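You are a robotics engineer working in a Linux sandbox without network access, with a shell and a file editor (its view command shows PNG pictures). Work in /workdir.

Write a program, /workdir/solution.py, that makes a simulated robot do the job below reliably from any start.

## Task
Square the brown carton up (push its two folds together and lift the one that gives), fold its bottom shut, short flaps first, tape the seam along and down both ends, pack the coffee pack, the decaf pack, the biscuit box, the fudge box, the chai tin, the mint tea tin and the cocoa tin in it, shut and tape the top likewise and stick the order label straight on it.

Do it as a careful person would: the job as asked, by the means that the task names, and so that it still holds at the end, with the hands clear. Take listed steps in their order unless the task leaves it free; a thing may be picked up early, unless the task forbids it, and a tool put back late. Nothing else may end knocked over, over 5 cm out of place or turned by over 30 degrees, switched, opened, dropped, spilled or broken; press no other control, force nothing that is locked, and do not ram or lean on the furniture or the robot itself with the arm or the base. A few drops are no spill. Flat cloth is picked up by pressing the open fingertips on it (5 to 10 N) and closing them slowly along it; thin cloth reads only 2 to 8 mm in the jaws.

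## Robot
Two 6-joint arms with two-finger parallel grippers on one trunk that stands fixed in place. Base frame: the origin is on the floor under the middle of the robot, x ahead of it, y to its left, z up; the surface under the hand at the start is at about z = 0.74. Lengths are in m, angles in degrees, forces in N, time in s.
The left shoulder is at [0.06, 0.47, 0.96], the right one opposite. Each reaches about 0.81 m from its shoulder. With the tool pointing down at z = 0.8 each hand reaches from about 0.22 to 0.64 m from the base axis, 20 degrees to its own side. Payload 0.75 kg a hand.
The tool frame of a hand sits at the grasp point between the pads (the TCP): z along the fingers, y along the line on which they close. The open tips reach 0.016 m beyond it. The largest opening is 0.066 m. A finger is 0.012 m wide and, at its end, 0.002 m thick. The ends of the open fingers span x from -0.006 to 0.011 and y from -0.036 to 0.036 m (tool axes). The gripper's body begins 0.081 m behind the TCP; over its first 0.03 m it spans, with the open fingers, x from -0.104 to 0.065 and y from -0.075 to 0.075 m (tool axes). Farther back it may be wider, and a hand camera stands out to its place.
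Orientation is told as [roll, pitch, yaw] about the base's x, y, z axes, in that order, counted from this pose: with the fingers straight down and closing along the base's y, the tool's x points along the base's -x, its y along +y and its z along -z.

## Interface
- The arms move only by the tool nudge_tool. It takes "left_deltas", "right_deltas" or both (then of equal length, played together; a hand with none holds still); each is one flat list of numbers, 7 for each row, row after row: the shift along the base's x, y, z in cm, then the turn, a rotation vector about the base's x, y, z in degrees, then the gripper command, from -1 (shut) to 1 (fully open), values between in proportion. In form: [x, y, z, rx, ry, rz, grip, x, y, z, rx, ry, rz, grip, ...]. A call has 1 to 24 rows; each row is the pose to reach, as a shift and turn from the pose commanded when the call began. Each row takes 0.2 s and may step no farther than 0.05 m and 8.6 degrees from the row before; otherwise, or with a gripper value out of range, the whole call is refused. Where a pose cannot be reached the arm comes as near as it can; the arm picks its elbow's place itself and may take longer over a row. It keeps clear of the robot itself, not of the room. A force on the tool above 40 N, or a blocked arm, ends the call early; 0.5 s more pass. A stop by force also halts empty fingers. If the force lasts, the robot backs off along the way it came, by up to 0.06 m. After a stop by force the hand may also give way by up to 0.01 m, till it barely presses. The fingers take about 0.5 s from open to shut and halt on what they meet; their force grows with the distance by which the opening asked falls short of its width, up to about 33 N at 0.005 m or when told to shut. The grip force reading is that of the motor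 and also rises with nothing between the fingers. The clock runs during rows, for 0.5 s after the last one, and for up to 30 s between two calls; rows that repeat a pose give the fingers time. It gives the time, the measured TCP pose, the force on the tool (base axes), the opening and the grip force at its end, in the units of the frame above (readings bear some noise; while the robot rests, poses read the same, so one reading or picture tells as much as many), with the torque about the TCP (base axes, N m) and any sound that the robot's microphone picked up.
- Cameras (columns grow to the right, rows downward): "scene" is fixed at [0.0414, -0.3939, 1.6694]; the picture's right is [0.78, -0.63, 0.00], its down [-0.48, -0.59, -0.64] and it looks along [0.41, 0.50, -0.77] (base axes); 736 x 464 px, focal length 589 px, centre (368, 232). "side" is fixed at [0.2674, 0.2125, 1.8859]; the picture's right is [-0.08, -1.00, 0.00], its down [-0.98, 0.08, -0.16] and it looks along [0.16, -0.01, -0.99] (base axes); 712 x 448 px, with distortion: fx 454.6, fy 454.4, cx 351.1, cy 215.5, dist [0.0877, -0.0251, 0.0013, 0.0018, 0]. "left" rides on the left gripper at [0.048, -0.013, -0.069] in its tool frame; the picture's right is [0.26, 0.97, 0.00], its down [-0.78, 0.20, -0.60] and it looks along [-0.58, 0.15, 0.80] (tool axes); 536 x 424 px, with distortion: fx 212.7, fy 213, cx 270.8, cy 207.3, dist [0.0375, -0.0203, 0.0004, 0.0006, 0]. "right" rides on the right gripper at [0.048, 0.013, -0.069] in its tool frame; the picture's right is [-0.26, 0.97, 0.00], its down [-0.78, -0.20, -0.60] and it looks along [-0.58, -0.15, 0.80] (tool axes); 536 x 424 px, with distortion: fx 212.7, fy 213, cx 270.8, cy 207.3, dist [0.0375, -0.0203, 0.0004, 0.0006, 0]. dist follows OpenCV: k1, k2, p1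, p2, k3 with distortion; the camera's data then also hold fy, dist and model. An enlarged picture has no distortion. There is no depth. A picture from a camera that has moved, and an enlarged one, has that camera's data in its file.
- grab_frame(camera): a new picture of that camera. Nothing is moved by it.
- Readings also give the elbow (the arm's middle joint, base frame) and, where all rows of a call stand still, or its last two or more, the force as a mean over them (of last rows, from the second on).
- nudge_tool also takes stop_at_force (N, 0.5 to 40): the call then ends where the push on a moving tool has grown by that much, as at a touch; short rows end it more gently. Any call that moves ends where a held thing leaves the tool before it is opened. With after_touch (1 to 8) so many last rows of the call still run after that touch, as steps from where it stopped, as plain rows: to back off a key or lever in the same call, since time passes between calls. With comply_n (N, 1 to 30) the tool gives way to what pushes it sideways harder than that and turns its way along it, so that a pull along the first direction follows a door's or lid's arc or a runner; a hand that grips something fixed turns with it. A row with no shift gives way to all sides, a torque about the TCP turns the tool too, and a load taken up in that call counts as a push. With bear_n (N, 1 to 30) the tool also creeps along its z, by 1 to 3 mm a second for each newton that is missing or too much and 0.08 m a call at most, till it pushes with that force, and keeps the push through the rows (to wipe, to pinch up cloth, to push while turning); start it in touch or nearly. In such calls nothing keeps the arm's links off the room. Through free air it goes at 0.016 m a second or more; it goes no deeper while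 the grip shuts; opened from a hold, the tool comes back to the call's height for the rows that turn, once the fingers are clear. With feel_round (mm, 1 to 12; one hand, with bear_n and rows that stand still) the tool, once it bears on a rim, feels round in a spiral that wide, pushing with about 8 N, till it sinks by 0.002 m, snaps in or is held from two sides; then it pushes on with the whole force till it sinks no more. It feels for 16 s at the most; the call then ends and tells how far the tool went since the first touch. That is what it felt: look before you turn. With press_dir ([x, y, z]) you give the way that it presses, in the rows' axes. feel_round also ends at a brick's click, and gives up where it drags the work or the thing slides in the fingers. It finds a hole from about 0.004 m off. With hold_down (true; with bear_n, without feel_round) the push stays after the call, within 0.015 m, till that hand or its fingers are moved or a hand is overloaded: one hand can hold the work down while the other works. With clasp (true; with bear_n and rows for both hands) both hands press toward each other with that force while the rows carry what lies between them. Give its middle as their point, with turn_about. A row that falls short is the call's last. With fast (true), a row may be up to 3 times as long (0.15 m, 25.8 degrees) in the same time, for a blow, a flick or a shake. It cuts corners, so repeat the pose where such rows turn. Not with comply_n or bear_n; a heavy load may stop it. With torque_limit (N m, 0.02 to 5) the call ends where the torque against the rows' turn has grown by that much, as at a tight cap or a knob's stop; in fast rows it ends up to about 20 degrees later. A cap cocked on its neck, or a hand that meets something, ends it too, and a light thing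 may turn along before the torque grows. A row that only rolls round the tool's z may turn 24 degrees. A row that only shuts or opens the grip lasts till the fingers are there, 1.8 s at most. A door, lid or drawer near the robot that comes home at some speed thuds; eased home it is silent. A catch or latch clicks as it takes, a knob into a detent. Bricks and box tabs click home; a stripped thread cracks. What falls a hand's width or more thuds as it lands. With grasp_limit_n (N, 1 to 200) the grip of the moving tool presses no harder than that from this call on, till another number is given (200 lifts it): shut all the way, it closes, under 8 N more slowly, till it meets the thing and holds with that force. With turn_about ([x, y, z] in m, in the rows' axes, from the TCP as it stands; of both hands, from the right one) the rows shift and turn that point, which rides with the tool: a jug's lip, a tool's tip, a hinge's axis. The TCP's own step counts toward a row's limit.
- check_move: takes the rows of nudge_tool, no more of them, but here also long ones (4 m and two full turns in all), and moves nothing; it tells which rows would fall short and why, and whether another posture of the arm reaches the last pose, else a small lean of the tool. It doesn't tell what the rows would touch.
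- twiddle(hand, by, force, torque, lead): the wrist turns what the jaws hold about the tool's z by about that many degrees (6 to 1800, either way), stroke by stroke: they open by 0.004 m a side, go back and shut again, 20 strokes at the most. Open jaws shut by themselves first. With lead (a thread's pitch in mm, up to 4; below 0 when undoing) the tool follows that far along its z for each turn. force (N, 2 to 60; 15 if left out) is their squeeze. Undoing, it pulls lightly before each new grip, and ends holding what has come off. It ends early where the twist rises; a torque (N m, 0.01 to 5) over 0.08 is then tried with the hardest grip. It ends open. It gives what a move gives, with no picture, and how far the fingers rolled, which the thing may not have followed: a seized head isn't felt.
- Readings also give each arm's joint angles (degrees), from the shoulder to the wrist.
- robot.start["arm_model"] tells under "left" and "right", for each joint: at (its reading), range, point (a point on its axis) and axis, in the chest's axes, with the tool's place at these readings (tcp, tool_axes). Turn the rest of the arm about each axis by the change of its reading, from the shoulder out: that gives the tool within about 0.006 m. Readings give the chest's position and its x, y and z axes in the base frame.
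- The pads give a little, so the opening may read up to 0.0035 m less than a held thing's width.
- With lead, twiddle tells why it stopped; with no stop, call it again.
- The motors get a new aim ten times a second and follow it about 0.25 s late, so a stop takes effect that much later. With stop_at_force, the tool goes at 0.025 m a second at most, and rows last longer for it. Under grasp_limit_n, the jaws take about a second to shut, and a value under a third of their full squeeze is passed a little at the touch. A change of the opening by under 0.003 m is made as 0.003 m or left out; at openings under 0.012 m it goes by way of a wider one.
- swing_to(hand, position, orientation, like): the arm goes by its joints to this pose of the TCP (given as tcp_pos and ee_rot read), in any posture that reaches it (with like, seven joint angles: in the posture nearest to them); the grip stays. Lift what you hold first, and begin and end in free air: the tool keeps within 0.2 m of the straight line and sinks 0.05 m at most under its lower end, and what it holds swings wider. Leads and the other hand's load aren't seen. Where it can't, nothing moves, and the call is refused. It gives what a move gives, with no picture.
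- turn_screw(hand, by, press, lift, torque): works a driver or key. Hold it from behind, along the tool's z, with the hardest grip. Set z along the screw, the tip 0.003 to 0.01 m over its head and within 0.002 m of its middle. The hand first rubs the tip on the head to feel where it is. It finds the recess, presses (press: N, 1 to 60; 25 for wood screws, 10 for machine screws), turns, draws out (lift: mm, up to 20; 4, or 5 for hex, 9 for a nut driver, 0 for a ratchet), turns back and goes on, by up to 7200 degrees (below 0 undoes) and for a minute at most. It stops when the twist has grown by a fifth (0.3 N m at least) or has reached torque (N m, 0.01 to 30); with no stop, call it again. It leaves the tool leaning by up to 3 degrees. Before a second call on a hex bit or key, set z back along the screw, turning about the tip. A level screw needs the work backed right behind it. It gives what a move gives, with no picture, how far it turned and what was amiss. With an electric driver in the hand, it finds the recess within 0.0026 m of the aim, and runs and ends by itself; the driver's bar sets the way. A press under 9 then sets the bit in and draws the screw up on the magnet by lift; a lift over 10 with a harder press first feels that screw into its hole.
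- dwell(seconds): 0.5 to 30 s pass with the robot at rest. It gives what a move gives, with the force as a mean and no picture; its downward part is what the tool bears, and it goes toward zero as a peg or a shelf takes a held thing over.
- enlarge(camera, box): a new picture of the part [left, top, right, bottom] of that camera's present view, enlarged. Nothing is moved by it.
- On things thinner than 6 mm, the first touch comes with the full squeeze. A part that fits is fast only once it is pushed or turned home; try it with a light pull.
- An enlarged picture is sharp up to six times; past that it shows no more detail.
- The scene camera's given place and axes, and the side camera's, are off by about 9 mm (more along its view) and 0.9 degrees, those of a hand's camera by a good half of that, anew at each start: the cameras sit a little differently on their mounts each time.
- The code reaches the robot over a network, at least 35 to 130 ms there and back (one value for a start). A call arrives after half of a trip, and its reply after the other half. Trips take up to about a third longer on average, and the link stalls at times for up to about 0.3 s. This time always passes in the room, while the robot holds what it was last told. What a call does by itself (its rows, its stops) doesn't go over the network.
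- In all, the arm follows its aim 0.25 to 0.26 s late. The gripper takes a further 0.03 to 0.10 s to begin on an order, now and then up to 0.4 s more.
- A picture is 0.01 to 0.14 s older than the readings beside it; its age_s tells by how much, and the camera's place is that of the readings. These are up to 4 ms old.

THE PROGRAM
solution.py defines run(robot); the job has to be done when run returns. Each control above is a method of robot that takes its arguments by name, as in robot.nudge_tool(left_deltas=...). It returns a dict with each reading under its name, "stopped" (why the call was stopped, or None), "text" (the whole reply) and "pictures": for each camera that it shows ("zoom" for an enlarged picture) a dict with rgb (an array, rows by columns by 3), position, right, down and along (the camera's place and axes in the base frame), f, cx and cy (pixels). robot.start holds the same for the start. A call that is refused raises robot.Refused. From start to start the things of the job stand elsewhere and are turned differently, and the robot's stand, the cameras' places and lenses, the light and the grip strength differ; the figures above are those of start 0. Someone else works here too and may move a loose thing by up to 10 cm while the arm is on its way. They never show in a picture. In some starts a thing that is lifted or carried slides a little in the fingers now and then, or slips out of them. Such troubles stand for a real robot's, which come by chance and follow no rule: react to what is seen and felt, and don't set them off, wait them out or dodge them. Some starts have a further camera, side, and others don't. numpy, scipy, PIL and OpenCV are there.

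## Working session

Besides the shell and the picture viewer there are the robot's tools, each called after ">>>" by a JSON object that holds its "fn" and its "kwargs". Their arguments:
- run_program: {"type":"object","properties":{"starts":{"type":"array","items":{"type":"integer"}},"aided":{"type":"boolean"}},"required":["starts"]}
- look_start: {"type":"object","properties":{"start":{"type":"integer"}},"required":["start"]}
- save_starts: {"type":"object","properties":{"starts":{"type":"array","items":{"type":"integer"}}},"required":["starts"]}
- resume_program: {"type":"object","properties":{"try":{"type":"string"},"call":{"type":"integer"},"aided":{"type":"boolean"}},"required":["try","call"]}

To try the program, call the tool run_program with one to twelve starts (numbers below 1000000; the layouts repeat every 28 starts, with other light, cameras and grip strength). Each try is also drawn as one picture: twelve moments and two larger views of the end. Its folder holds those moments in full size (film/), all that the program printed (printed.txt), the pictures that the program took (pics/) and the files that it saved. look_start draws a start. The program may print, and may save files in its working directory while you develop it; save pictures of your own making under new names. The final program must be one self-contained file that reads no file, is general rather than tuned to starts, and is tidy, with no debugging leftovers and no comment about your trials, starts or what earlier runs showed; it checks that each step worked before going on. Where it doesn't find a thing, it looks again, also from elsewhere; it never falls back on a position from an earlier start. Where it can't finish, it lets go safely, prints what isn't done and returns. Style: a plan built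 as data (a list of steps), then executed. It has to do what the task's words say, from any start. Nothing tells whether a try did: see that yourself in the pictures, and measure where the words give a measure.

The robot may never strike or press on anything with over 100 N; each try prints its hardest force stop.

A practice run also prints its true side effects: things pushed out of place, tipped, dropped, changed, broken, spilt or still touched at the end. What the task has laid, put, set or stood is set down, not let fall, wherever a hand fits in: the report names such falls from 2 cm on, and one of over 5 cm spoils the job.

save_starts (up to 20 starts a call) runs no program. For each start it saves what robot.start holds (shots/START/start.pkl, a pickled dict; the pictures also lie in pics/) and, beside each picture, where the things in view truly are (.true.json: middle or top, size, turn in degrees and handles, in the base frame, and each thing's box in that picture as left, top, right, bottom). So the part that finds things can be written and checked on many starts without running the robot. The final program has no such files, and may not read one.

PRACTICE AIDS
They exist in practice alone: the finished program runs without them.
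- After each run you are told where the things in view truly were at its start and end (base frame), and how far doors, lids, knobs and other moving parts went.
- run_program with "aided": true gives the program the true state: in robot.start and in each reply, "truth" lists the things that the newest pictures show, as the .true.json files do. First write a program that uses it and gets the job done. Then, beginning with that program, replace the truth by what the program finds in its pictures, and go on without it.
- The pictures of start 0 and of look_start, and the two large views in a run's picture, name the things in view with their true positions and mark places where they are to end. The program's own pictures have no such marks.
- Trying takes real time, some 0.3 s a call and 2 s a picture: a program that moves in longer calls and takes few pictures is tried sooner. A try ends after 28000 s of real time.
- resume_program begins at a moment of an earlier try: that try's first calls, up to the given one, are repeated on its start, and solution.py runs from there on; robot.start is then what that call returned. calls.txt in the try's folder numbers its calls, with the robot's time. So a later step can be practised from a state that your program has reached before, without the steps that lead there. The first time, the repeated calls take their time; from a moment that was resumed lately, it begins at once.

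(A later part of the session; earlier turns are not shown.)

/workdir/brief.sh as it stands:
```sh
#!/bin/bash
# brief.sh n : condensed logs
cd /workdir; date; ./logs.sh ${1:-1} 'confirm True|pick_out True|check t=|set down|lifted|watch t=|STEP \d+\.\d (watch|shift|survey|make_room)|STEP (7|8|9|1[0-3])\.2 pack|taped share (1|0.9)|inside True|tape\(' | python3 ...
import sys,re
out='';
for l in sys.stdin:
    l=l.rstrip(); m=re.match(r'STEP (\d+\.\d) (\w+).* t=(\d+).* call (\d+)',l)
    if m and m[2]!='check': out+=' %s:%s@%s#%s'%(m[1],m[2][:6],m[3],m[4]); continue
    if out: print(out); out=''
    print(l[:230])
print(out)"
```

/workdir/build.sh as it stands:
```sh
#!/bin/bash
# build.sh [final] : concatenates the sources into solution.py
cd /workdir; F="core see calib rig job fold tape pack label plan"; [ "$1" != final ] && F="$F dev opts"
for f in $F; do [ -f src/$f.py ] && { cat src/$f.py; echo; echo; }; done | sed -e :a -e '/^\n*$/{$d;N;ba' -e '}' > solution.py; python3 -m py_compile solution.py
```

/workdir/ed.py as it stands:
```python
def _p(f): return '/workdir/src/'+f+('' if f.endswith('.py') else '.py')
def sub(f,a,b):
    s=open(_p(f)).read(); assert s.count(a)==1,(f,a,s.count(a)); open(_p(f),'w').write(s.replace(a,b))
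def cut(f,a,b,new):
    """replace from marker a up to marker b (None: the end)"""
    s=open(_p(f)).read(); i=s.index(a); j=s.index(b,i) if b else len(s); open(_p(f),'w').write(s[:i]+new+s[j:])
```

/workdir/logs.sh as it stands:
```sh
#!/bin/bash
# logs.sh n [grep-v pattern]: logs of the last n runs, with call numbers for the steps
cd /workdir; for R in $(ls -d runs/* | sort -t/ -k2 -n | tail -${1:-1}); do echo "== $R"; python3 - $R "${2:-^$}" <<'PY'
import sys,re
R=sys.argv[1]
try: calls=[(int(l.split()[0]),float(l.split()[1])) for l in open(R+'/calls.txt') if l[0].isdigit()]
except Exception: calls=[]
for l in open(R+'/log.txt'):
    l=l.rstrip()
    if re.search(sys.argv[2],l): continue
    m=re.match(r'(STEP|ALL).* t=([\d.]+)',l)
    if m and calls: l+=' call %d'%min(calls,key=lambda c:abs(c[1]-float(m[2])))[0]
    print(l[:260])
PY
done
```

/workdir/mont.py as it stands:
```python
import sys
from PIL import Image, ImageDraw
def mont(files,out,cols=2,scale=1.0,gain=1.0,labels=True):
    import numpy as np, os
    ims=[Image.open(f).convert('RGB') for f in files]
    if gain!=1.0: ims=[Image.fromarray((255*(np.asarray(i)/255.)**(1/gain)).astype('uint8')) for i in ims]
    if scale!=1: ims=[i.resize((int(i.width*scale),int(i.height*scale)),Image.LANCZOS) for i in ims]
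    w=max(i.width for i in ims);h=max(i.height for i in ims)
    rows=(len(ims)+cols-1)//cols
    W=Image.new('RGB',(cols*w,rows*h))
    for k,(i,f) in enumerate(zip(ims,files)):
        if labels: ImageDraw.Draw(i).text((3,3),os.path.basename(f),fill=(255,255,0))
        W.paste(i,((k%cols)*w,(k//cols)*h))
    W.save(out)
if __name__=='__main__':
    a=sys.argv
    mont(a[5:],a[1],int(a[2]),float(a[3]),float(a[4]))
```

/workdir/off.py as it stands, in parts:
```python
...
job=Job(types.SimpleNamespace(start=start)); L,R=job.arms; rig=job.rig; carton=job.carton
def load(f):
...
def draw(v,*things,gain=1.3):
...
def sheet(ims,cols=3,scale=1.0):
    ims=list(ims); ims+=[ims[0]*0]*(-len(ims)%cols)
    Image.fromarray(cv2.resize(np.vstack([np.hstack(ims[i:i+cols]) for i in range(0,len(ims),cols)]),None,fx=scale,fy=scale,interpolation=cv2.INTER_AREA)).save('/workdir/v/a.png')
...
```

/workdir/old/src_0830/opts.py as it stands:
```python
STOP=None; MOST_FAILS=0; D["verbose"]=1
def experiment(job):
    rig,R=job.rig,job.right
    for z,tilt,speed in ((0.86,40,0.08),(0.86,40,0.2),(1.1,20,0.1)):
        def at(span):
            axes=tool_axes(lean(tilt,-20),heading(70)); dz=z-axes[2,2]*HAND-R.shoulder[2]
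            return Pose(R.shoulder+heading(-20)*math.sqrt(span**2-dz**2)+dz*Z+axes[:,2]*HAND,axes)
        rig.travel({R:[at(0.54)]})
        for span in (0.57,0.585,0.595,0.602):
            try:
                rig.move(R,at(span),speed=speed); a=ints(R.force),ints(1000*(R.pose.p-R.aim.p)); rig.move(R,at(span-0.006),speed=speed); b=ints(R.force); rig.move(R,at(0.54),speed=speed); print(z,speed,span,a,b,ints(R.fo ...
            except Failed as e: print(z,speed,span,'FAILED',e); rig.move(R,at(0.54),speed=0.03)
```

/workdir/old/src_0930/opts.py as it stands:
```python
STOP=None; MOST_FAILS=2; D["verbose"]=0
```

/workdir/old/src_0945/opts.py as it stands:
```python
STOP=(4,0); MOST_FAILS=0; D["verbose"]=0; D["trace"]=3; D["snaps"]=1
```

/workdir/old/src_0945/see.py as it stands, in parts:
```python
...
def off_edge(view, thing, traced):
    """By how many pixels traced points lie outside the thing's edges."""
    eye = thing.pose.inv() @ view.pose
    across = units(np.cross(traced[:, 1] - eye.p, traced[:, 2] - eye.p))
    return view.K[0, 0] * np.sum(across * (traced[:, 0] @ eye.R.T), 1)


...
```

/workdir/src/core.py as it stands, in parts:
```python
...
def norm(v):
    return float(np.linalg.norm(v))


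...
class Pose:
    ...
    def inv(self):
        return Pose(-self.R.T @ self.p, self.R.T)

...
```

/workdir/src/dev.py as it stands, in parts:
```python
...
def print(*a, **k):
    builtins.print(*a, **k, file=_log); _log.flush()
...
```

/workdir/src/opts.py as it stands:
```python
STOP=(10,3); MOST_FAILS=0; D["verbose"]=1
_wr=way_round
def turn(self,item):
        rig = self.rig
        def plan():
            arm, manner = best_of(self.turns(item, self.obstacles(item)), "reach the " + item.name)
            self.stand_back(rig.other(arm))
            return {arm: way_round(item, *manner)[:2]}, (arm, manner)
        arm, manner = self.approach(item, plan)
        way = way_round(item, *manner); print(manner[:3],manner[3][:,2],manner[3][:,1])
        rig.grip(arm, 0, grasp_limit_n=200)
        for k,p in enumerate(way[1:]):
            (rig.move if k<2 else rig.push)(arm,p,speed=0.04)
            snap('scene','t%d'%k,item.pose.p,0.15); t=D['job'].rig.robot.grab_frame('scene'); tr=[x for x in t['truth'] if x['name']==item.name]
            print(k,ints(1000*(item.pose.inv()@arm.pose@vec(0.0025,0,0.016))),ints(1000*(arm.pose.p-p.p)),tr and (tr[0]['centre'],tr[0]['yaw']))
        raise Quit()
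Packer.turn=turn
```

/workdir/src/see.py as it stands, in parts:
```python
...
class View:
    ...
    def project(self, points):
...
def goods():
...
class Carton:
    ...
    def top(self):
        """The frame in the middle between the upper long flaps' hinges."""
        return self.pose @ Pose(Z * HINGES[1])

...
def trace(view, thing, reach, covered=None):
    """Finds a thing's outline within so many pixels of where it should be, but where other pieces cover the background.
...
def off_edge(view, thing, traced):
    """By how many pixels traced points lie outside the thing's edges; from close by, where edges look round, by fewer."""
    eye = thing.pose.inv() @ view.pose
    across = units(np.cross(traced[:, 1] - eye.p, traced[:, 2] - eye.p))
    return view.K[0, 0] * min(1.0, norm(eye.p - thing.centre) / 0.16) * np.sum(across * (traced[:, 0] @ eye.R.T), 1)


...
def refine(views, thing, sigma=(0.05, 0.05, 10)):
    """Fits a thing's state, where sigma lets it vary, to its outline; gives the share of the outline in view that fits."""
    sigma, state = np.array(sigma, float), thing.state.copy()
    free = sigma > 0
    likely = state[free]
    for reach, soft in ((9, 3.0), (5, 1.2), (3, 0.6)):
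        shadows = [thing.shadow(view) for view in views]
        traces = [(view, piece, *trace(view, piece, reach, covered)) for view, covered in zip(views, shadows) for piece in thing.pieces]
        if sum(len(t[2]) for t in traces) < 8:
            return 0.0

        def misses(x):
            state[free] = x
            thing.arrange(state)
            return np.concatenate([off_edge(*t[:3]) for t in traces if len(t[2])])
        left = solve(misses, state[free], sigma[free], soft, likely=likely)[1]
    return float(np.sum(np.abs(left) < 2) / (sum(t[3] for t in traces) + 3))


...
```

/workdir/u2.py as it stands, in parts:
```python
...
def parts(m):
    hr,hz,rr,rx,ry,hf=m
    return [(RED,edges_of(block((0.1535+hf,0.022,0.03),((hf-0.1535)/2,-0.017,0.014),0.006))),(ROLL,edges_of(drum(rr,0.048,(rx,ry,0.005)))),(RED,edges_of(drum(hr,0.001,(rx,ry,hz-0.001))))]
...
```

```bash
cd /workdir; ./logs.sh 1 | cut -c1-200 | tail -14; python3 mont.py v/a.png 4 0.45 1.4 runs/140*/t?.png
```

```text
== runs/140_start0
resume (np.float64(0.3), (10, 2))
STEP 10.2 pack fudge box t=424.3 call 265
   confirm True q0.89 fudg(-7,0,0)
   confirm True q0.86 fudg(-7,0,0)
(-1, -1, 40) [ 0.5565 -0.3217 -0.766 ] [ 0.5004  0.8658 -0.    ]
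0 (-25,-47,31) (-2,2,-8) ([0.638, 0.139, 0.754], 56.0)
1 (-28,-53,24) (1,-2,9) ([0.638, 0.139, 0.754], 56.0)
2 (-29,-42,16) (0,-3,2) ([0.632, 0.143, 0.754], 55.0)
3 (-30,-32,16) (2,2,2) ([0.623, 0.148, 0.754], 53.0)
4 (-34,-21,16) (2,3,2) ([0.612, 0.151, 0.754], 53.0)
5 (-37,-9,16) (1,2,2) ([0.601, 0.155, 0.754], 52.0)
6 (-38,2,16) (1,1,2) ([0.592, 0.16, 0.754], 51.0)
7 (-45,28,69) (1,1,-3) ([0.59, 0.162, 0.754], 50.0)
```

View /workdir/v/a.png

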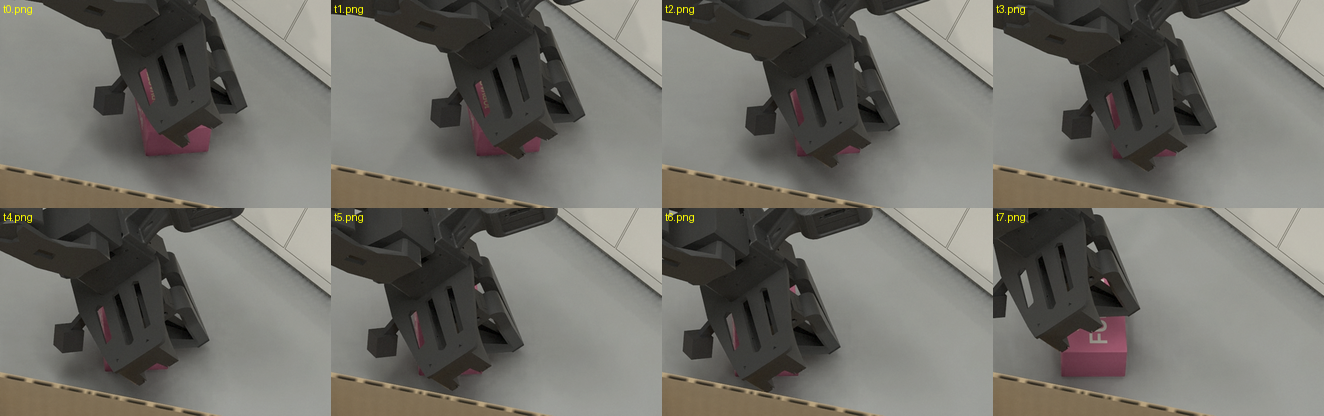

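```bash
cd /workdir; cat > /tmp/g.py <<'E'
from off import *
ims=[]
for f in ['runs/131_start1/v0550_pick.pkl','runs/131_start1/v0520_pick.pkl']:
    V,d=load(f); t=job.goods['cocoa tin']; v=V[0]; print(refine(V,t),t.state,d['truth']['cocoa tin'])
    tr,n=trace(v,t,3); print(n,len(tr),np.round(off_edge(v,t,tr),1), norm(v.pose.p-t.pose.p))
    im=draw(v); c=v.project(t.pose.p)[0].astype(int); h=90; S=3
    im=cv2.resize(im[c[1]-h:c[1]+h,c[0]-h:c[0]+h],None,fx=S,fy=S)
    for a,b,*_ in t.parts[0][1]:
        cv2.polylines(im,[np.int32((v.project(t.pose@np.array([a,b]))-c+h)*S)],False,(0,255,255))
    for p in v.project(v.pose@(tr[:,0]*0.1)): cv2.circle(im,tuple(int(x) for x in (p-c+h)*S),3,(255,0,255))
    ims.append(im)
sheet(ims,2,1.0)
E
./py /tmp/g.py
```

```text
0.45454545454545453 [  0.3578   0.2335 -12.7513] {'name': 'cocoa tin', 'centre': [0.357, 0.233, 0.758], 'size': [0.048, 0.048, 0.036], 'yaw': 167.0, 'tilt': 0, 'foot_top_z': [0.74, 0.776]}
30 30 [-2.1 -0.4  0.4 -2.5 -2.5 -2.5 -2.5 -2.5 -2.5  1.3  0.2 -0.8 -2.  -0.1 -0.1 -0.1 -0.1 -0.1 -0.1 -0.1 -2.6 -2.5 -2.6 -2.6 -2.6 -2.6 -2.3 -0.5 -0.5 -0.6] 0.144729417067407
0.7647058823529411 [ 0.3609  0.2107 11.9717] {'name': 'cocoa tin', 'centre': [0.361, 0.21, 0.758], 'size': [0.048, 0.048, 0.036], 'yaw': -167.0, 'tilt': 0, 'foot_top_z': [0.74, 0.776]}
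31 30 [-0.2 -0.4 -1.   0.9  0.8  0.7  0.6  0.5  0.1 -0.9 -2.   0.3  0.1  0.1 -0.  -0.1 -0.1 -0.2 -0.5 -1.2 -1.3 -1.3 -1.5 -1.4 -1.7 -1.7 -0.7 -0.9 -1.2 -1.3] 0.14475486939683938
```

View /workdir/v/a.png

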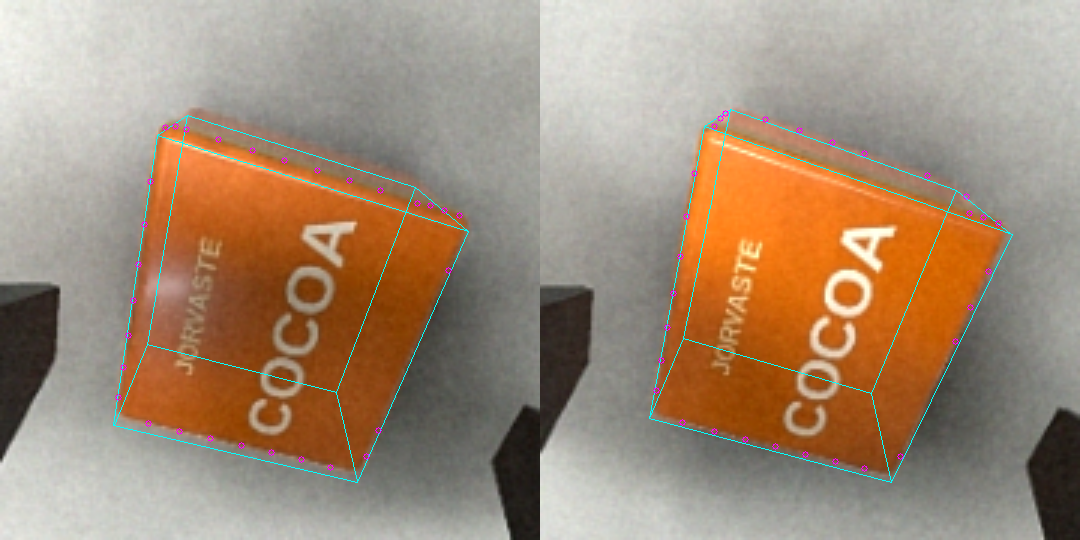

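```bash
cd /workdir; cat > /tmp/e.py <<'E'
from ed import *
sub('see','''outside the thing's edges; from close by, where edges look round, by fewer."""''','''outside the thing's edges."""''')
sub('see',' * min(1.0, norm(eye.p - thing.centre) / 0.16)','')
sub('see','''    return float(np.sum(np.abs(left) < 2) / (sum(t[3] for t in traces) + 3))''','''    rim = max(2, 0.5 / norm(views[0].pose.p - thing.pose.p))  # from close by, a rounded edge shows pale
    return float(np.sum((left > -rim) & (left < 2)) / (sum(t[3] for t in traces) + 3))''')
E
./py /tmp/e.py; ./py /tmp/g.py | grep name | cut -c1-60; echo 'STOP=None; MOST_FAILS=3; D["verbose"]=0' > src/opts.py; ./build.sh; cp -r src old/src_1130
```

```text
0.9090909090909091 [  0.3578   0.2335 -12.7953] {'name': 'co
0.8235294117647058 [ 0.3606  0.2106 12.184 ] {'name': 'cocoa
```

>>> {"fn": "run_program", "kwargs": {"starts": [4,5,6,7,8], "aided": true}}

```text
start 4: the program ran to its end; ended at 255 s after 158 calls; force stops 0; side effects: none; picture: runs/141_start4/film.png
truly, at the start (base frame, m): brown carton middle [0.4, -0.085, 0.742], turned -90.0 degrees; coffee pack middle [0.304, 0.172, 0.757], turned -114.0 degrees; brown carton inside top [0.355, -0.085, 0.828], turned -90.0 degrees; decaf pack middle [0.42, 0.333, 0.757], turned 74.0 degrees; biscuit box middle [0.461, 0.151, 0.755], turned 24.0 degrees; fudge box middle [0.603, -0.041, 0.754], turned -148.0 degrees; chai tin middle [0.575, 0.096, 0.758], turned 164.0 degrees; mint tea tin middle [0.5, 0.245, 0.758], turned 106.0 degrees; cocoa tin middle [0.618, 0.211, 0.758], turned 14.0 degrees; order label middle [0.645, -0.47, 0.815], turned -90.0 degrees; brown carton left bottom flap middle [0.31, -0.05, 0.749], turned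 to 0.0 degrees (shut 90.0, open 0.0); brown carton front bottom flap middle [0.306, -0.085, 0.742], turned to 0.0 degrees (shut 90.0, open 0.0); brown carton left wall middle [0.4, -0.05, 0.749], turned to 2.0 degrees (shut 90.0, open 0.0); brown carton back bottom flap middle [0.306, -0.255, 0.752], turned to 0.0 degrees (shut 90.0, open 0.0); brown carton back wall middle [0.4, -0.255, 0.752], turned to 178.0 degrees (shut 90.0, open 0.0); brown carton left top flap middle [0.49, -0.05, 0.749], turned to 0.0 degrees (shut 90.0, open 0.0)
truly, at the end (base frame, m): brown carton middle [0.383, 0.32, 0.789], turned -86.0 degrees; coffee pack middle [0.304, 0.312, 0.757], turned -153.0 degrees; brown carton inside top [0.344, 0.283, 0.87], turned -86.0 degrees; decaf pack middle [0.424, 0.354, 0.757], turned 77.0 degrees; biscuit box middle [0.591, 0.323, 0.755], turned -151.0 degrees; fudge box middle [0.608, -0.273, 0.754], turned 179.0 degrees; chai tin middle [0.575, 0.096, 0.758], turned 164.0 degrees; mint tea tin middle [0.506, 0.336, 0.758], turned 92.0 degrees; cocoa tin middle [0.618, 0.211, 0.758], turned 14.0 degrees; order label middle [0.645, -0.47, 0.815], turned -90.0 degrees; brown carton left bottom flap middle [0.293, 0.339, 0.855], turned to 0.0 degrees (shut 90.0, open 0.0); brown carton left wall middle [0.383, 0.347, 0.853], turned to 32.3 degrees (shut 90.0, open 0.0); brown carton left top flap middle [0.472, 0.354, 0.85], turned to 0.2 degrees (shut 90.0, open 0.0); brown carton front bottom flap middle [0.29, 0.312, 0.792], turned to 1.2 degrees (shut 90.0, open 0.0); brown carton front top flap middle [0.477, 0.327, 0.787], turned to 1.3 degrees (shut 90.0, open 0.0); brown carton back bottom flap middle [0.305, 0.144, 0.824], turned to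 0.1 degrees (shut 90.0, open 0.0)
truly, parts that move: brown carton left bottom flap turns from 90 (shut) to 0 (open) degrees: 0 at the start, 0 to 0.7 on the way, 0 at the end; brown carton front bottom flap turns from 90 (shut) to 0 (open) degrees: 0 at the start, 0 to 1.2 on the way, 1.2 at the end; brown carton left wall turns from 90 (shut) to 0 (open) degrees: 2 at the start, 2 to 113.2 on the way, 32.3 at the end; brown carton back bottom flap turns from 90 (shut) to 0 (open) degrees: 0 at the start, 0 to 0.1 on the way, 0.1 at the end; brown carton back wall turns from 90 (shut) to 0 (open) degrees: 178 at the start, 66.8 to 178 on the way, 147.7 at the end; brown carton left top flap turns from 90 (shut) to 0 (open) degrees: 0 at the start, 0 to 0.2 on the way, 0.2 at the end; brown carton front top flap turns from 90 (shut) to 0 (open) degrees: 0 at the start, 0 to 1.3 on the way, 1.3 at the end; brown carton right top flap turns from 90 (shut) to 0 (open) degrees: -0 at the start, -0 to -0 on the way, -0 at the end

start 5: the program ran to its end; ended at 130 s after 106 calls; force stops 1, the hardest at 40 N; side effects: tp carton left is still touched; picture: runs/141_start5/film.png
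truly, at the start (base frame, m): brown carton middle [0.404, 0.02, 0.742], turned -68.0 degrees; coffee pack middle [0.341, 0.291, 0.757], turned -17.0 degrees; brown carton inside top [0.363, 0.004, 0.828], turned -68.0 degrees; decaf pack middle [0.584, 0.496, 0.757], turned 74.0 degrees; biscuit box middle [0.338, 0.536, 0.755], turned -69.0 degrees; fudge box middle [0.477, 0.248, 0.754], turned 46.0 degrees; chai tin middle [0.311, 0.382, 0.758], turned -159.0 degrees; mint tea tin middle [0.62, 0.116, 0.758], turned -107.0 degrees; cocoa tin middle [0.423, 0.417, 0.758], turned -43.0 degrees; order label middle [0.686, -0.288, 0.815], turned -70.0 degrees; brown carton left bottom flap middle [0.308, 0.019, 0.749], turned to 0.0 degrees (shut 90.0, open 0.0); brown carton front bottom flap middle [0.317, -0.015, 0.742], turned to 0.0 degrees (shut 90.0, open 0.0); brown carton left wall middle [0.391, 0.053, 0.749], turned to 2.0 degrees (shut 90.0, open 0.0); brown carton back bottom flap middle [0.381, -0.172, 0.752], turned to 0.0 degrees (shut 90.0, open 0.0); brown carton left top flap middle [0.474, 0.087, 0.749], turned to 0.0 degrees (shut 90.0, open 0.0); brown carton front top flap middle [0.491, 0.056, 0.742], turned to 0.0 degrees (shut 90.0, open 0.0)
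truly, at the end (base frame, m): brown carton middle [0.401, 0.041, 0.742], turned -68.0 degrees; coffee pack middle [0.341, 0.291, 0.757], turned -17.0 degrees; brown carton inside top [0.36, 0.024, 0.829], turned -68.0 degrees; decaf pack middle [0.584, 0.496, 0.757], turned 74.0 degrees; biscuit box middle [0.338, 0.536, 0.755], turned -69.0 degrees; fudge box middle [0.477, 0.248, 0.754], turned 46.0 degrees; chai tin middle [0.311, 0.382, 0.758], turned -159.0 degrees; mint tea tin middle [0.62, 0.116, 0.758], turned -107.0 degrees; cocoa tin middle [0.423, 0.417, 0.758], turned -43.0 degrees; order label middle [0.686, -0.288, 0.815], turned -70.0 degrees; brown carton right wall middle [0.479, -0.149, 0.745], turned to 2.0 degrees (shut 90.0, open 0.0); brown carton back wall middle [0.465, -0.117, 0.752], turned to 178.0 degrees (shut 90.0, open 0.0); brown carton left wall middle [0.388, 0.073, 0.749], turned to 2.0 degrees (shut 90.0, open 0.0); brown carton right top flap middle [0.562, -0.115, 0.745], turned to -0.0 degrees (shut 90.0, open 0.0); brown carton right bottom flap middle [0.395, -0.183, 0.745], turned to 0.1 degrees (shut 90.0, open 0.0); brown carton left top flap middle [0.472, 0.107, 0.748], turned to 0.3 degrees (shut 90.0, open 0.0)
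truly, parts that move: brown carton left bottom flap turns from 90 (shut) to 0 (open) degrees: 0 at the start, 0 to 0 on the way, 0 at the end; brown carton front bottom flap turns from 90 (shut) to 0 (open) degrees: 0 at the start, 0 to 0 on the way, 0 at the end; brown carton left wall turns from 90 (shut) to 0 (open) degrees: 2 at the start, 2 to 2.7 on the way, 2 at the end; brown carton back bottom flap turns from 90 (shut) to 0 (open) degrees: 0 at the start, 0 to 0.2 on the way, 0.2 at the end; brown carton left top flap turns from 90 (shut) to 0 (open) degrees: 0 at the start, 0 to 0.4 on the way, 0.3 at the end; brown carton front top flap turns from 90 (shut) to 0 (open) degrees: 0 at the start, 0 to 0.3 on the way, -0 at the end; brown carton back top flap turns from 90 (shut) to 0 (open) degrees: 0 at the start, 0 to 0.3 on the way, 0.3 at the end; brown carton back wall turns from 90 (shut) to 0 (open) degrees: 178 at the start, 177.3 to 178 on the way, 178 at the end

start 6: the program ran to its end; ended at 870 s after 526 calls; force stops 0; side effects: none; picture: runs/141_start6/film.png
truly, at the start (base frame, m): brown carton middle [0.5, -0.035, 0.742], turned -90.0 degrees; coffee pack middle [0.401, 0.21, 0.757], turned 21.0 degrees; brown carton inside top [0.455, -0.035, 0.828], turned -90.0 degrees; decaf pack middle [0.561, 0.382, 0.757], turned -132.0 degrees; biscuit box middle [0.56, 0.18, 0.755], turned -88.0 degrees; fudge box middle [0.663, 0.158, 0.754], turned 84.0 degrees; chai tin middle [0.681, 0.352, 0.758], turned -111.0 degrees; mint tea tin middle [0.443, 0.369, 0.758], turned 122.0 degrees; cocoa tin middle [0.357, 0.319, 0.758], turned 59.0 degrees; order label middle [0.745, -0.42, 0.815], turned -90.0 degrees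; brown carton front bottom flap middle [0.406, -0.035, 0.742], turned to 0.0 degrees (shut 90.0, open 0.0); brown carton left bottom flap middle [0.41, 0.0, 0.749], turned to 0.0 degrees (shut 90.0, open 0.0); brown carton back bottom flap middle [0.406, -0.205, 0.752], turned to 0.0 degrees (shut 90.0, open 0.0); brown carton left wall middle [0.5, 0.0, 0.749], turned to 2.0 degrees (shut 90.0, open 0.0); brown carton back wall middle [0.5, -0.205, 0.752], turned to 178.0 degrees (shut 90.0, open 0.0); brown carton left top flap middle [0.59, 0.0, 0.749], turned to 0.0 degrees (shut 90.0, open 0.0)
truly, at the end (base frame, m): brown carton middle [0.432, 0.028, 0.792], turned -22.0 degrees; coffee pack middle [0.379, 0.018, 0.764], turned -18.0 degrees; decaf pack middle [0.474, -0.019, 0.764], turned 160.0 degrees; biscuit box middle [0.335, -0.092, 0.762], turned -24.0 degrees; fudge box middle [0.42, -0.126, 0.761], turned 156.0 degrees; chai tin middle [0.454, -0.08, 0.765], turned -113.0 degrees; mint tea tin middle [0.409, -0.06, 0.761], turned 70.0 degrees; cocoa tin middle [0.357, -0.041, 0.765], turned 67.0 degrees; order label middle [0.38, -0.096, 0.845], turned -113.0 degrees; brown carton back top flap middle [0.388, -0.094, 0.843], turned to 90.2 degrees (shut 90.0, open 0.0); brown carton front top flap middle [0.416, -0.012, 0.843], turned to 90.2 degrees (shut 90.0, open 0.0); brown carton left top flap middle [0.329, -0.023, 0.839], turned to 90.0 degrees (shut 90.0, open 0.0); brown carton right top flap middle [0.475, -0.083, 0.839], turned to 90.0 degrees (shut 90.0, open 0.0); brown carton back wall middle [0.372, -0.134, 0.792], turned to 91.6 degrees (shut 90.0, open 0.0); brown carton left wall middle [0.289, -0.008, 0.792], turned to 88.4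 degrees (shut 90.0, open 0.0); brown carton right wall middle [0.515, -0.098, 0.792], turned to 88.4 degrees (shut 90.0, open 0.0)
truly, parts that move: brown carton front bottom flap turns from 90 (shut) to 0 (open) degrees: 0 at the start, 0 to 90.4 on the way, 90 at the end; brown carton left bottom flap turns from 90 (shut) to 0 (open) degrees: 0 at the start, 0 to 154.6 on the way, 89.7 at the end; brown carton back bottom flap turns from 90 (shut) to 0 (open) degrees: 0 at the start, -0.4 to 90.4 on the way, 90 at the end; brown carton left wall turns from 90 (shut) to 0 (open) degrees: 2 at the start, 2 to 135 on the way, 88.4 at the end; brown carton back wall turns from 90 (shut) to 0 (open) degrees: 178 at the start, 45 to 178 on the way, 91.6 at the end; brown carton left top flap turns from 90 (shut) to 0 (open) degrees: 0 at the start, 0 to 129.5 on the way, 90 at the end; brown carton front top flap turns from 90 (shut) to 0 (open) degrees: 0 at the start, 0 to 90.3 on the way, 90.2 at the end; brown carton back top flap turns from 90 (shut) to 0 (open) degrees: 0 at the start, -1.7 to 90.3 on the way, 90.2 at the end

start 7: the program ran to its end; ended at 851 s after 562 calls; force stops 1, the hardest at 40 N; side effects: none; picture: runs/141_start7/film.png
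truly, at the start (base frame, m): brown carton middle [0.432, 0.075, 0.742], turned -86.0 degrees; coffee pack middle [0.333, 0.344, 0.757], turned 131.0 degrees; brown carton inside top [0.388, 0.071, 0.828], turned -86.0 degrees; decaf pack middle [0.618, 0.335, 0.757], turned 42.0 degrees; biscuit box middle [0.638, 0.468, 0.755], turned -9.0 degrees; fudge box middle [0.505, 0.384, 0.754], turned 35.0 degrees; chai tin middle [0.315, 0.531, 0.758], turned 121.0 degrees; mint tea tin middle [0.459, 0.472, 0.758], turned 82.0 degrees; cocoa tin middle [0.638, 0.169, 0.758], turned -173.0 degrees; order label middle [0.725, -0.273, 0.815], turned -116.0 degrees; brown carton back bottom flap middle [0.351, -0.102, 0.752], turned to 0.0 degrees (shut 90.0, open 0.0); brown carton front bottom flap middle [0.339, 0.068, 0.742], turned to 0.0 degrees (shut 90.0, open 0.0); brown carton left bottom flap middle [0.34, 0.103, 0.749], turned to 0.0 degrees (shut 90.0, open 0.0); brown carton back wall middle [0.444, -0.095, 0.752], turned to 178.0 degrees (shut 90.0, open 0.0); brown carton left wall middle [0.43, 0.11, 0.749], turned to 2.0 degrees (shut 90.0, open 0.0); brown carton back top flap middle [0.538, -0.088, 0.752], turned to 0.0 degrees (shut 90.0, open 0.0)
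truly, at the end (base frame, m): brown carton middle [0.411, 0.026, 0.792], turned -22.0 degrees; decaf pack middle [0.453, -0.02, 0.764], turned -21.0 degrees; biscuit box middle [0.314, -0.09, 0.762], turned 153.0 degrees; fudge box middle [0.412, -0.133, 0.761], turned -21.0 degrees; chai tin middle [0.436, -0.082, 0.765], turned -24.0 degrees; mint tea tin middle [0.382, -0.057, 0.761], turned 68.0 degrees; cocoa tin middle [0.336, -0.037, 0.765], turned -22.0 degrees; order label middle [0.36, -0.097, 0.845], turned -112.0 degrees; brown carton back top flap middle [0.369, -0.097, 0.843], turned to 90.2 degrees (shut 90.0, open 0.0); red tape gun middle [0.412, -0.326, 0.769], turned 10.0 degrees; brown carton front top flap middle [0.396, -0.014, 0.843], turned to 90.2 degrees (shut 90.0, open 0.0); brown carton right top flap middle [0.455, -0.086, 0.839], turned to 90.0 degrees (shut 90.0, open 0.0); brown carton back wall middle [0.354, -0.138, 0.792], turned to 92.1 degrees (shut 90.0, open 0.0); brown carton left top flap middle [0.31, -0.026, 0.839], turned to 90.0 degrees (shut 90.0, open 0.0); brown carton right wall middle [0.496, -0.1, 0.792], turned to 87.9 degrees (shut 90.0, open 0.0); brown carton left wall middle [0.269, -0.011, 0.792], turned to 87.9 degrees (shut 90.0, open 0.0)
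truly, parts that move: brown carton back bottom flap turns from 90 (shut) to 0 (open) degrees: 0 at the start, -1 to 90.3 on the way, 90 at the end; brown carton front bottom flap turns from 90 (shut) to 0 (open) degrees: 0 at the start, -0.3 to 90.4 on the way, 90 at the end; brown carton left bottom flap turns from 90 (shut) to 0 (open) degrees: 0 at the start, 0 to 154.7 on the way, 89.7 at the end; brown carton back wall turns from 90 (shut) to 0 (open) degrees: 178 at the start, 45 to 178 on the way, 92.1 at the end; brown carton left wall turns from 90 (shut) to 0 (open) degrees: 2 at the start, 2 to 135 on the way, 87.9 at the end; brown carton back top flap turns from 90 (shut) to 0 (open) degrees: 0 at the start, -0.3 to 90.3 on the way, 90.2 at the end; brown carton front top flap turns from 90 (shut) to 0 (open) degrees: 0 at the start, -0.7 to 90.3 on the way, 90.2 at the end; brown carton left top flap turns from 90 (shut) to 0 (open) degrees: 0 at the start, 0 to 126.7 on the way, 90 at the end

start 8: the program ran to its end; ended at 1186 s after 816 calls; force stops 0; side effects: none; picture: runs/141_start8/film.png
truly, at the start (base frame, m): brown carton middle [0.364, 0.062, 0.742], turned -87.0 degrees; coffee pack middle [0.424, 0.532, 0.757], turned 76.0 degrees; brown carton inside top [0.319, 0.059, 0.828], turned -87.0 degrees; decaf pack middle [0.366, 0.347, 0.757], turned -56.0 degrees; biscuit box middle [0.618, 0.391, 0.755], turned 51.0 degrees; fudge box middle [0.477, 0.355, 0.754], turned 113.0 degrees; chai tin middle [0.338, 0.448, 0.758], turned 178.0 degrees; mint tea tin middle [0.64, 0.121, 0.758], turned 126.0 degrees; cocoa tin middle [0.471, 0.25, 0.758], turned 167.0 degrees; order label middle [0.641, -0.274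, 0.815], turned -75.0 degrees; brown carton back wall middle [0.374, -0.108, 0.752], turned to 178.0 degrees (shut 90.0, open 0.0); brown carton left wall middle [0.362, 0.097, 0.749], turned to 2.0 degrees (shut 90.0, open 0.0); brown carton front bottom flap middle [0.27, 0.056, 0.742], turned to 0.0 degrees (shut 90.0, open 0.0); brown carton left bottom flap middle [0.272, 0.092, 0.749], turned to 0.0 degrees (shut 90.0, open 0.0); brown carton back bottom flap middle [0.28, -0.113, 0.752], turned to 0.0 degrees (shut 90.0, open 0.0); brown carton front top flap middle [0.458, 0.067, 0.742], turned to 0.0 degrees (shut 90.0, open 0.0)
truly, at the end (base frame, m): brown carton middle [0.422, 0.03, 0.792], turned -20.0 degrees; coffee pack middle [0.37, 0.016, 0.764], turned -15.0 degrees; decaf pack middle [0.467, -0.017, 0.764], turned -20.0 degrees; biscuit box middle [0.33, -0.093, 0.762], turned -23.0 degrees; fudge box middle [0.435, -0.133, 0.761], turned 161.0 degrees; chai tin middle [0.45, -0.079, 0.765], turned 71.0 degrees; mint tea tin middle [0.4, -0.061, 0.761], turned 70.0 degrees; cocoa tin middle [0.352, -0.042, 0.765], turned 159.0 degrees; order label middle [0.378, -0.096, 0.845], turned -110.0 degrees; brown carton back top flap middle [0.384, -0.095, 0.843], turned to 90.2 degrees (shut 90.0, open 0.0); brown carton front top flap middle [0.408, -0.011, 0.843], turned to 90.2 degrees (shut 90.0, open 0.0); red tape gun middle [0.409, -0.38, 0.769], turned 6.0 degrees; brown carton right top flap middle [0.469, -0.081, 0.839], turned to 90.0 degrees (shut 90.0, open 0.0); brown carton back wall middle [0.369, -0.136, 0.792], turned to 92.0 degrees (shut 90.0, open 0.0); brown carton left top flap middle [0.322, -0.026, 0.839], turned to 90.0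 degrees (shut 90.0, open 0.0); brown carton left wall middle [0.281, -0.013, 0.792], turned to 88.0 degrees (shut 90.0, open 0.0)
truly, parts that move: brown carton back wall turns from 90 (shut) to 0 (open) degrees: 178 at the start, 45 to 178 on the way, 92 at the end; brown carton left wall turns from 90 (shut) to 0 (open) degrees: 2 at the start, 2 to 135 on the way, 88 at the end; brown carton front bottom flap turns from 90 (shut) to 0 (open) degrees: 0 at the start, 0 to 90.4 on the way, 90 at the end; brown carton left bottom flap turns from 90 (shut) to 0 (open) degrees: 0 at the start, 0 to 154.8 on the way, 89.7 at the end; brown carton back bottom flap turns from 90 (shut) to 0 (open) degrees: 0 at the start, -2.3 to 90.4 on the way, 90 at the end; brown carton front top flap turns from 90 (shut) to 0 (open) degrees: 0 at the start, 0 to 90.3 on the way, 90.2 at the end; brown carton back top flap turns from 90 (shut) to 0 (open) degrees: 0 at the start, -0.7 to 90.3 on the way, 90.2 at the end; brown carton left top flap turns from 90 (shut) to 0 (open) degrees: 0 at the start, -0.1 to 129.5 on the way, 90 at the end
```

```bash
cd /workdir; ./brief.sh 5
```

```text
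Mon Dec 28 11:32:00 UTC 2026
== runs/141_start4
   spare place biscuit box (590,325,30)
   spare place fudge box (615,-275,0)
 2.0:square@121#69
STEP 2.1 check false t=163.6 call 92
   FAILED t=163.6 | l p(403,166,1078) e(3,-5,2) r0.8 F(1,0,-3) o65.8 | r p(404,-348,1077) e(3,-1,2) r0.6 F(-5,1,-3) o65.7
    est (398,34,792) y6 sh34 U(0,0,0,0) | err(2,0,1) 0.6 up(10,1,0) phi34
square the carton up: it didn't work
   recovered t=172
STEP 2.1 check false t=172.3 call 101
 2.0:square@172#101
   FAILED t=213.6 | l p(299,372,1081) e(0,1,5) r1.1 F(5,1,2) o66.0 | r p(307,-161,1092) e(-2,1,3) r1.5 F(5,3,3) o65.7
    est (392,100,829) y6 sh88 U(0,0,0,0) | err(1,-135,23) 1.5 up(10,1,0) phi32
square the carton up: the carton isn't as it should be
square the carton up: the carton isn't as it should be
square the carton up: the carton isn't as it should be
NOT DONE square the carton up
== runs/141_start5
 2.0:square@29#22
  >> t=61.7 stopped in row 8 (right hand): the arm was blocked (hand on something outside); the commanded pose is now the measured one
   FAILED t=61.7 | l p(361,148,758) e(0,0,0) r0.0 F(0,1,0) o7.9 | r p(504,-218,774) e(0,0,0) r0.0 F(2,0,-1) o66.1
    est (439,-58,747) y22 sh2 U(0,0,0,0) | err(4,-5,-1) -0.1 up(9,4,0) phi2
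square the carton up: stopped in row 8 (right hand): the arm was blocked (hand on something outside); the commanded pose is now the measured one
   recovered t=70
STEP 2.1 check false t=69.9 call 44
 2.0:square@69#44
  >> t=84.7 stopped in row 8 (right hand): the arm was blocked (hand on something outside); the commanded pose is now the measured one
   FAILED t=84.7 | l p(357,152,758) e(0,0,0) r0.0 F(0,0,0) o8.1 | r p(508,-211,777) e(0,0,0) r0.0 F(2,0,-1) o66.1
    est (439,-53,747) y22 sh2 U(0,0,0,0) | err(5,-5,0) -0.2 up(9,4,0) phi2
square the carton up: stopped in row 8 (right hand): the arm was blocked (hand on something outside); the commanded pose is now the measured one
   recovered t=93
STEP 2.1 check false t=93.4 call 67
 2.0:square@93#67
  >> t=108.1 stopped in row 8 (right hand): the arm was blocked (hand on something outside); the commanded pose is now the measured one
   FAILED t=108.1 | l p(358,157,758) e(0,0,0) r0.0 F(0,1,-1) o7.4 | r p(504,-208,777) e(0,0,0) r0.0 F(2,0,0) o66.1
    est (438,-47,747) y22 sh2 U(0,0,0,0) | err(4,-4,0) -0.1 up(9,4,0) phi2
square the carton up: stopped in row 8 (right hand): the arm was blocked (hand on something outside); the commanded pose is now the measured one
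   recovered t=117
STEP 2.1 check false t=116.6 call 89
 2.0:square@116#89
  >> t=130.2 stopped in row 5 (left hand): the force on the tool passed its limit at 40 N (the readings are from after the stop); the commanded pose is now the measured one
   FAILED t=130.2 | l p(358,163,758) e(0,0,0) r0.0 F(-1,3,5) o8.8 | r p(505,-202,778) e(0,0,0) r0.0 F(2,0,0) o66.1
    est (440,-47,747) y22 sh2 U(0,0,0,0) | err(7,-9,0) -0.1 up(9,4,0) phi2
quit: stopped in row 5 (left hand): the force on the tool passed its limit at 40 N (the readings are from after the stop); the commanded pose is now the measured one
== runs/141_start6
 2.0:square@31#22 3.0:stand_@90#44 4.1:fold_s@113#55 5.1:fold_l@154#78 5.2:take_g@172#89 5.3:tape@189#100
  >> t=241.9 heard: snap
 5.4:put_gu@247#141 6.0:turn_o@280#157
   taped share 0.00
   turn fudge box (653,159,83)
   turned t=456 (594,179,-94)
 14.2:fold_s@611#367 15.0:trap_s@636#380 16.1:fold_l@681#408 16.2:take_g@703#419 16.3:tape@720#430
  >> t=774.6 heard: snap
 16.4:put_gu@779#472 17.0:take_l@816#489 17.1:stick_@834#502
   labelled True label at(6,-43,1) yaw -0.4 tilt 0 est (392,-54,793) y-23 sh88 U(87,89,88,86) | err(-10,-1,1) -0.8 up(0,0,10) phi88 bT=90 fT=90 lT=90 rT=90
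ALL DONE t=869 real 873 call 522
== runs/141_start7
 2.0:square@29#22 3.0:stand_@88#47 4.1:fold_s@110#59 5.1:fold_l@152#84 5.2:take_g@168#94 5.3:tape@180#105
  >> t=228.9 heard: snap
 5.4:put_gu@234#148 6.0:turn_o@260#164
  >> t=275.0 stopped in row 2 (right hand): the force on the tool passed its limit at 40 N (the readings are from after the stop); the commanded pose is now the measured one
   FAILED t=275.0 | l p(452,54,844) e(0,0,0) r0.0 F(3,-2,0) o0.0 | r p(378,-160,848) e(0,0,0) r0.0 F(2,2,-3) o0.0
    est (399,-51,877) y-19 sh91 U(85,90,88,90) | err(10,5,1) -1.7 up(0,0,-10) phi88 bB=90 fB=90 lB=94
turn the carton over: stopped in row 2 (right hand): the force on the tool passed its limit at 40 N (the readings are from after the stop); the commanded pose is now the measured one
   recovered t=284
STEP 6.1 check false t=285.2 call 185
 6.0:turn_o@285#185
   taped share 0.00
   spare place cocoa tin (540,200,60)
 14.2:fold_s@621#401 15.0:trap_s@647#415 16.1:fold_l@690#444 16.2:take_g@713#457 16.3:tape@726#470
  >> t=772.7 heard: snap
 16.4:put_gu@777#510 17.0:take_l@802#525 17.1:stick_@820#540
   labelled True label at(-13,-54,1) yaw 0.6 tilt 0 est (393,-52,793) y-23 sh86 U(90,89,88,89) | err(10,3,1) -1.2 up(0,0,10) phi88 bT=90 fT=90 lT=90 rT=90
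ALL DONE t=851 real 834 call 560
== runs/141_start8
 2.0:square@29#22 3.0:stand_@85#44 4.1:fold_s@106#56 5.1:fold_l@148#83 5.2:take_g@166#95 5.3:tape@179#105
  >> t=224.9 heard: snap
 5.4:put_gu@230#145
   taped share 0.86
 6.0:turn_o@259#162
   taped share 0.00
   spare place mint tea tin (540,150,90)
 14.2:fold_s@611#404 15.0:trap_s@634#416 16.1:fold_l@678#445 16.2:take_g@701#458 16.3:tape@712#468
  >> t=758.6 heard: snap
 16.4:put_gu@763#509
   taped share 0.43
STEP 16.5 check false t=785.6 call 522
   FAILED t=785.6 | l p(380,212,1071) e(-1,-1,6) r1.2 F(5,-1,-1) o66.0 | r p(518,-159,912) e(-3,-1,-6) r0.9 F(-8,-2,1) o65.6
    est (394,-55,793) y-20 sh87 U(85,90,86,88) | err(-2,-1,1) -0.8 up(0,0,10) phi88 bB=90 bT=90 fT=90 rT=90
shut and tape the top: it didn't work
   recovered t=794
   taped share 0.57
STEP 16.5 check false t=798.9 call 536
 16.1:fold_l@798#536 16.2:take_g@818#546 16.3:tape@830#556
  >> t=876.8 heard: snap
 16.4:put_gu@882#597
   taped share 0.29
STEP 16.5 check false t=903.2 call 609
   FAILED t=903.2 | l p(379,211,1072) e(-2,-3,7) r1.1 F(5,-2,0) o66.0 | r p(519,-157,913) e(-1,1,-4) r1.0 F(-8,-3,2) o65.6
    est (394,-54,793) y-21 sh86 U(88,89,87,91) | err(-2,-1,0) -1.3 up(0,0,10) phi88 bB=90 bT=90 fT=90 rT=90
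shut and tape the top: it didn't work
   recovered t=912
   taped share 0.14
STEP 16.5 check false t=916.3 call 623
 16.1:fold_l@916#623 16.2:take_g@936#634 16.3:tape@947#643
  >> t=993.4 heard: snap
 16.4:put_gu@998#683
   taped share 0.29
STEP 16.5 check false t=1020.4 call 696
   FAILED t=1020.4 | l p(379,213,1070) e(-1,-1,6) r1.3 F(4,-2,1) o66.0 | r p(518,-162,912) e(-1,-4,-6) r1.2 F(-7,-4,0) o65.6
    est (393,-54,793) y-21 sh87 U(88,88,87,89) | err(-3,-1,1) -1.3 up(0,0,10) phi88 bB=90 bT=90 fT=90 rT=90
shut and tape the top: it didn't work
   recovered t=1029
   taped share 0.29
STEP 16.5 check false t=1033.7 call 710
 16.1:fold_l@1033#710 16.2:take_g@1054#721 16.3:tape@1064#730
  >> t=1108.8 heard: snap, rip
  >> t=1110.7 heard: snap
 16.4:put_gu@1115#770
   taped share 0.71
 17.0:take_l@1141#785 17.1:stick_@1156#795
   labelled True label at(1,-45,1) yaw 0.7 tilt 0 est (393,-54,793) y-21 sh87 U(88,89,87,88) | err(-2,-1,1) -1.2 up(0,0,10) phi88 bT=90 fT=90 lT=90 rT=90
ALL DONE t=1186 real 1229 call 816
```

```bash
cd /workdir; cat > /tmp/g.py <<'E'
from off import *
ims=[]
fs=[f for r in ('141_start8','141_start6') for f in sorted(glob.glob('runs/%s/v*_tape.pkl'%r))]
for f in fs:
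    V,d=load(f)
    if len(V)>1: continue
    v=V[0]; top=carton.top; end=1 if (top.inv()@v.pose.p)[0]>0 else -1
    # rectified end wall
    ys,zs=np.meshgrid(np.arange(-0.07,0.07,0.0006),np.arange(0.02,-0.11,-0.0006))
    P=top@np.column_stack([np.full(ys.size,end*0.1235),ys.ravel()*end,zs.ravel()])
    px=np.float32(v.project(P)).reshape(*ys.shape,2)-0.5
    im=np.clip(cv2.remap(v.rgb,px[...,0],px[...,1],cv2.INTER_LINEAR)*1.8,0,255).astype(np.uint8)
    for z in (0,-0.012,-0.03,-0.051,-0.102): cv2.line(im,(0,int((0.02-z)/0.0006)),(20,int((0.02-z)/0.0006)),(0,255,255))
    cv2.putText(im,f[14]+' '+f[17:21]+(' far' if end>0 else ' near'),(25,15),0,0.5,(255,255,0)); ims.append(im)
sheet(ims,6,1.0)
E
./py /tmp/g.py
```

```text
(no output)
```

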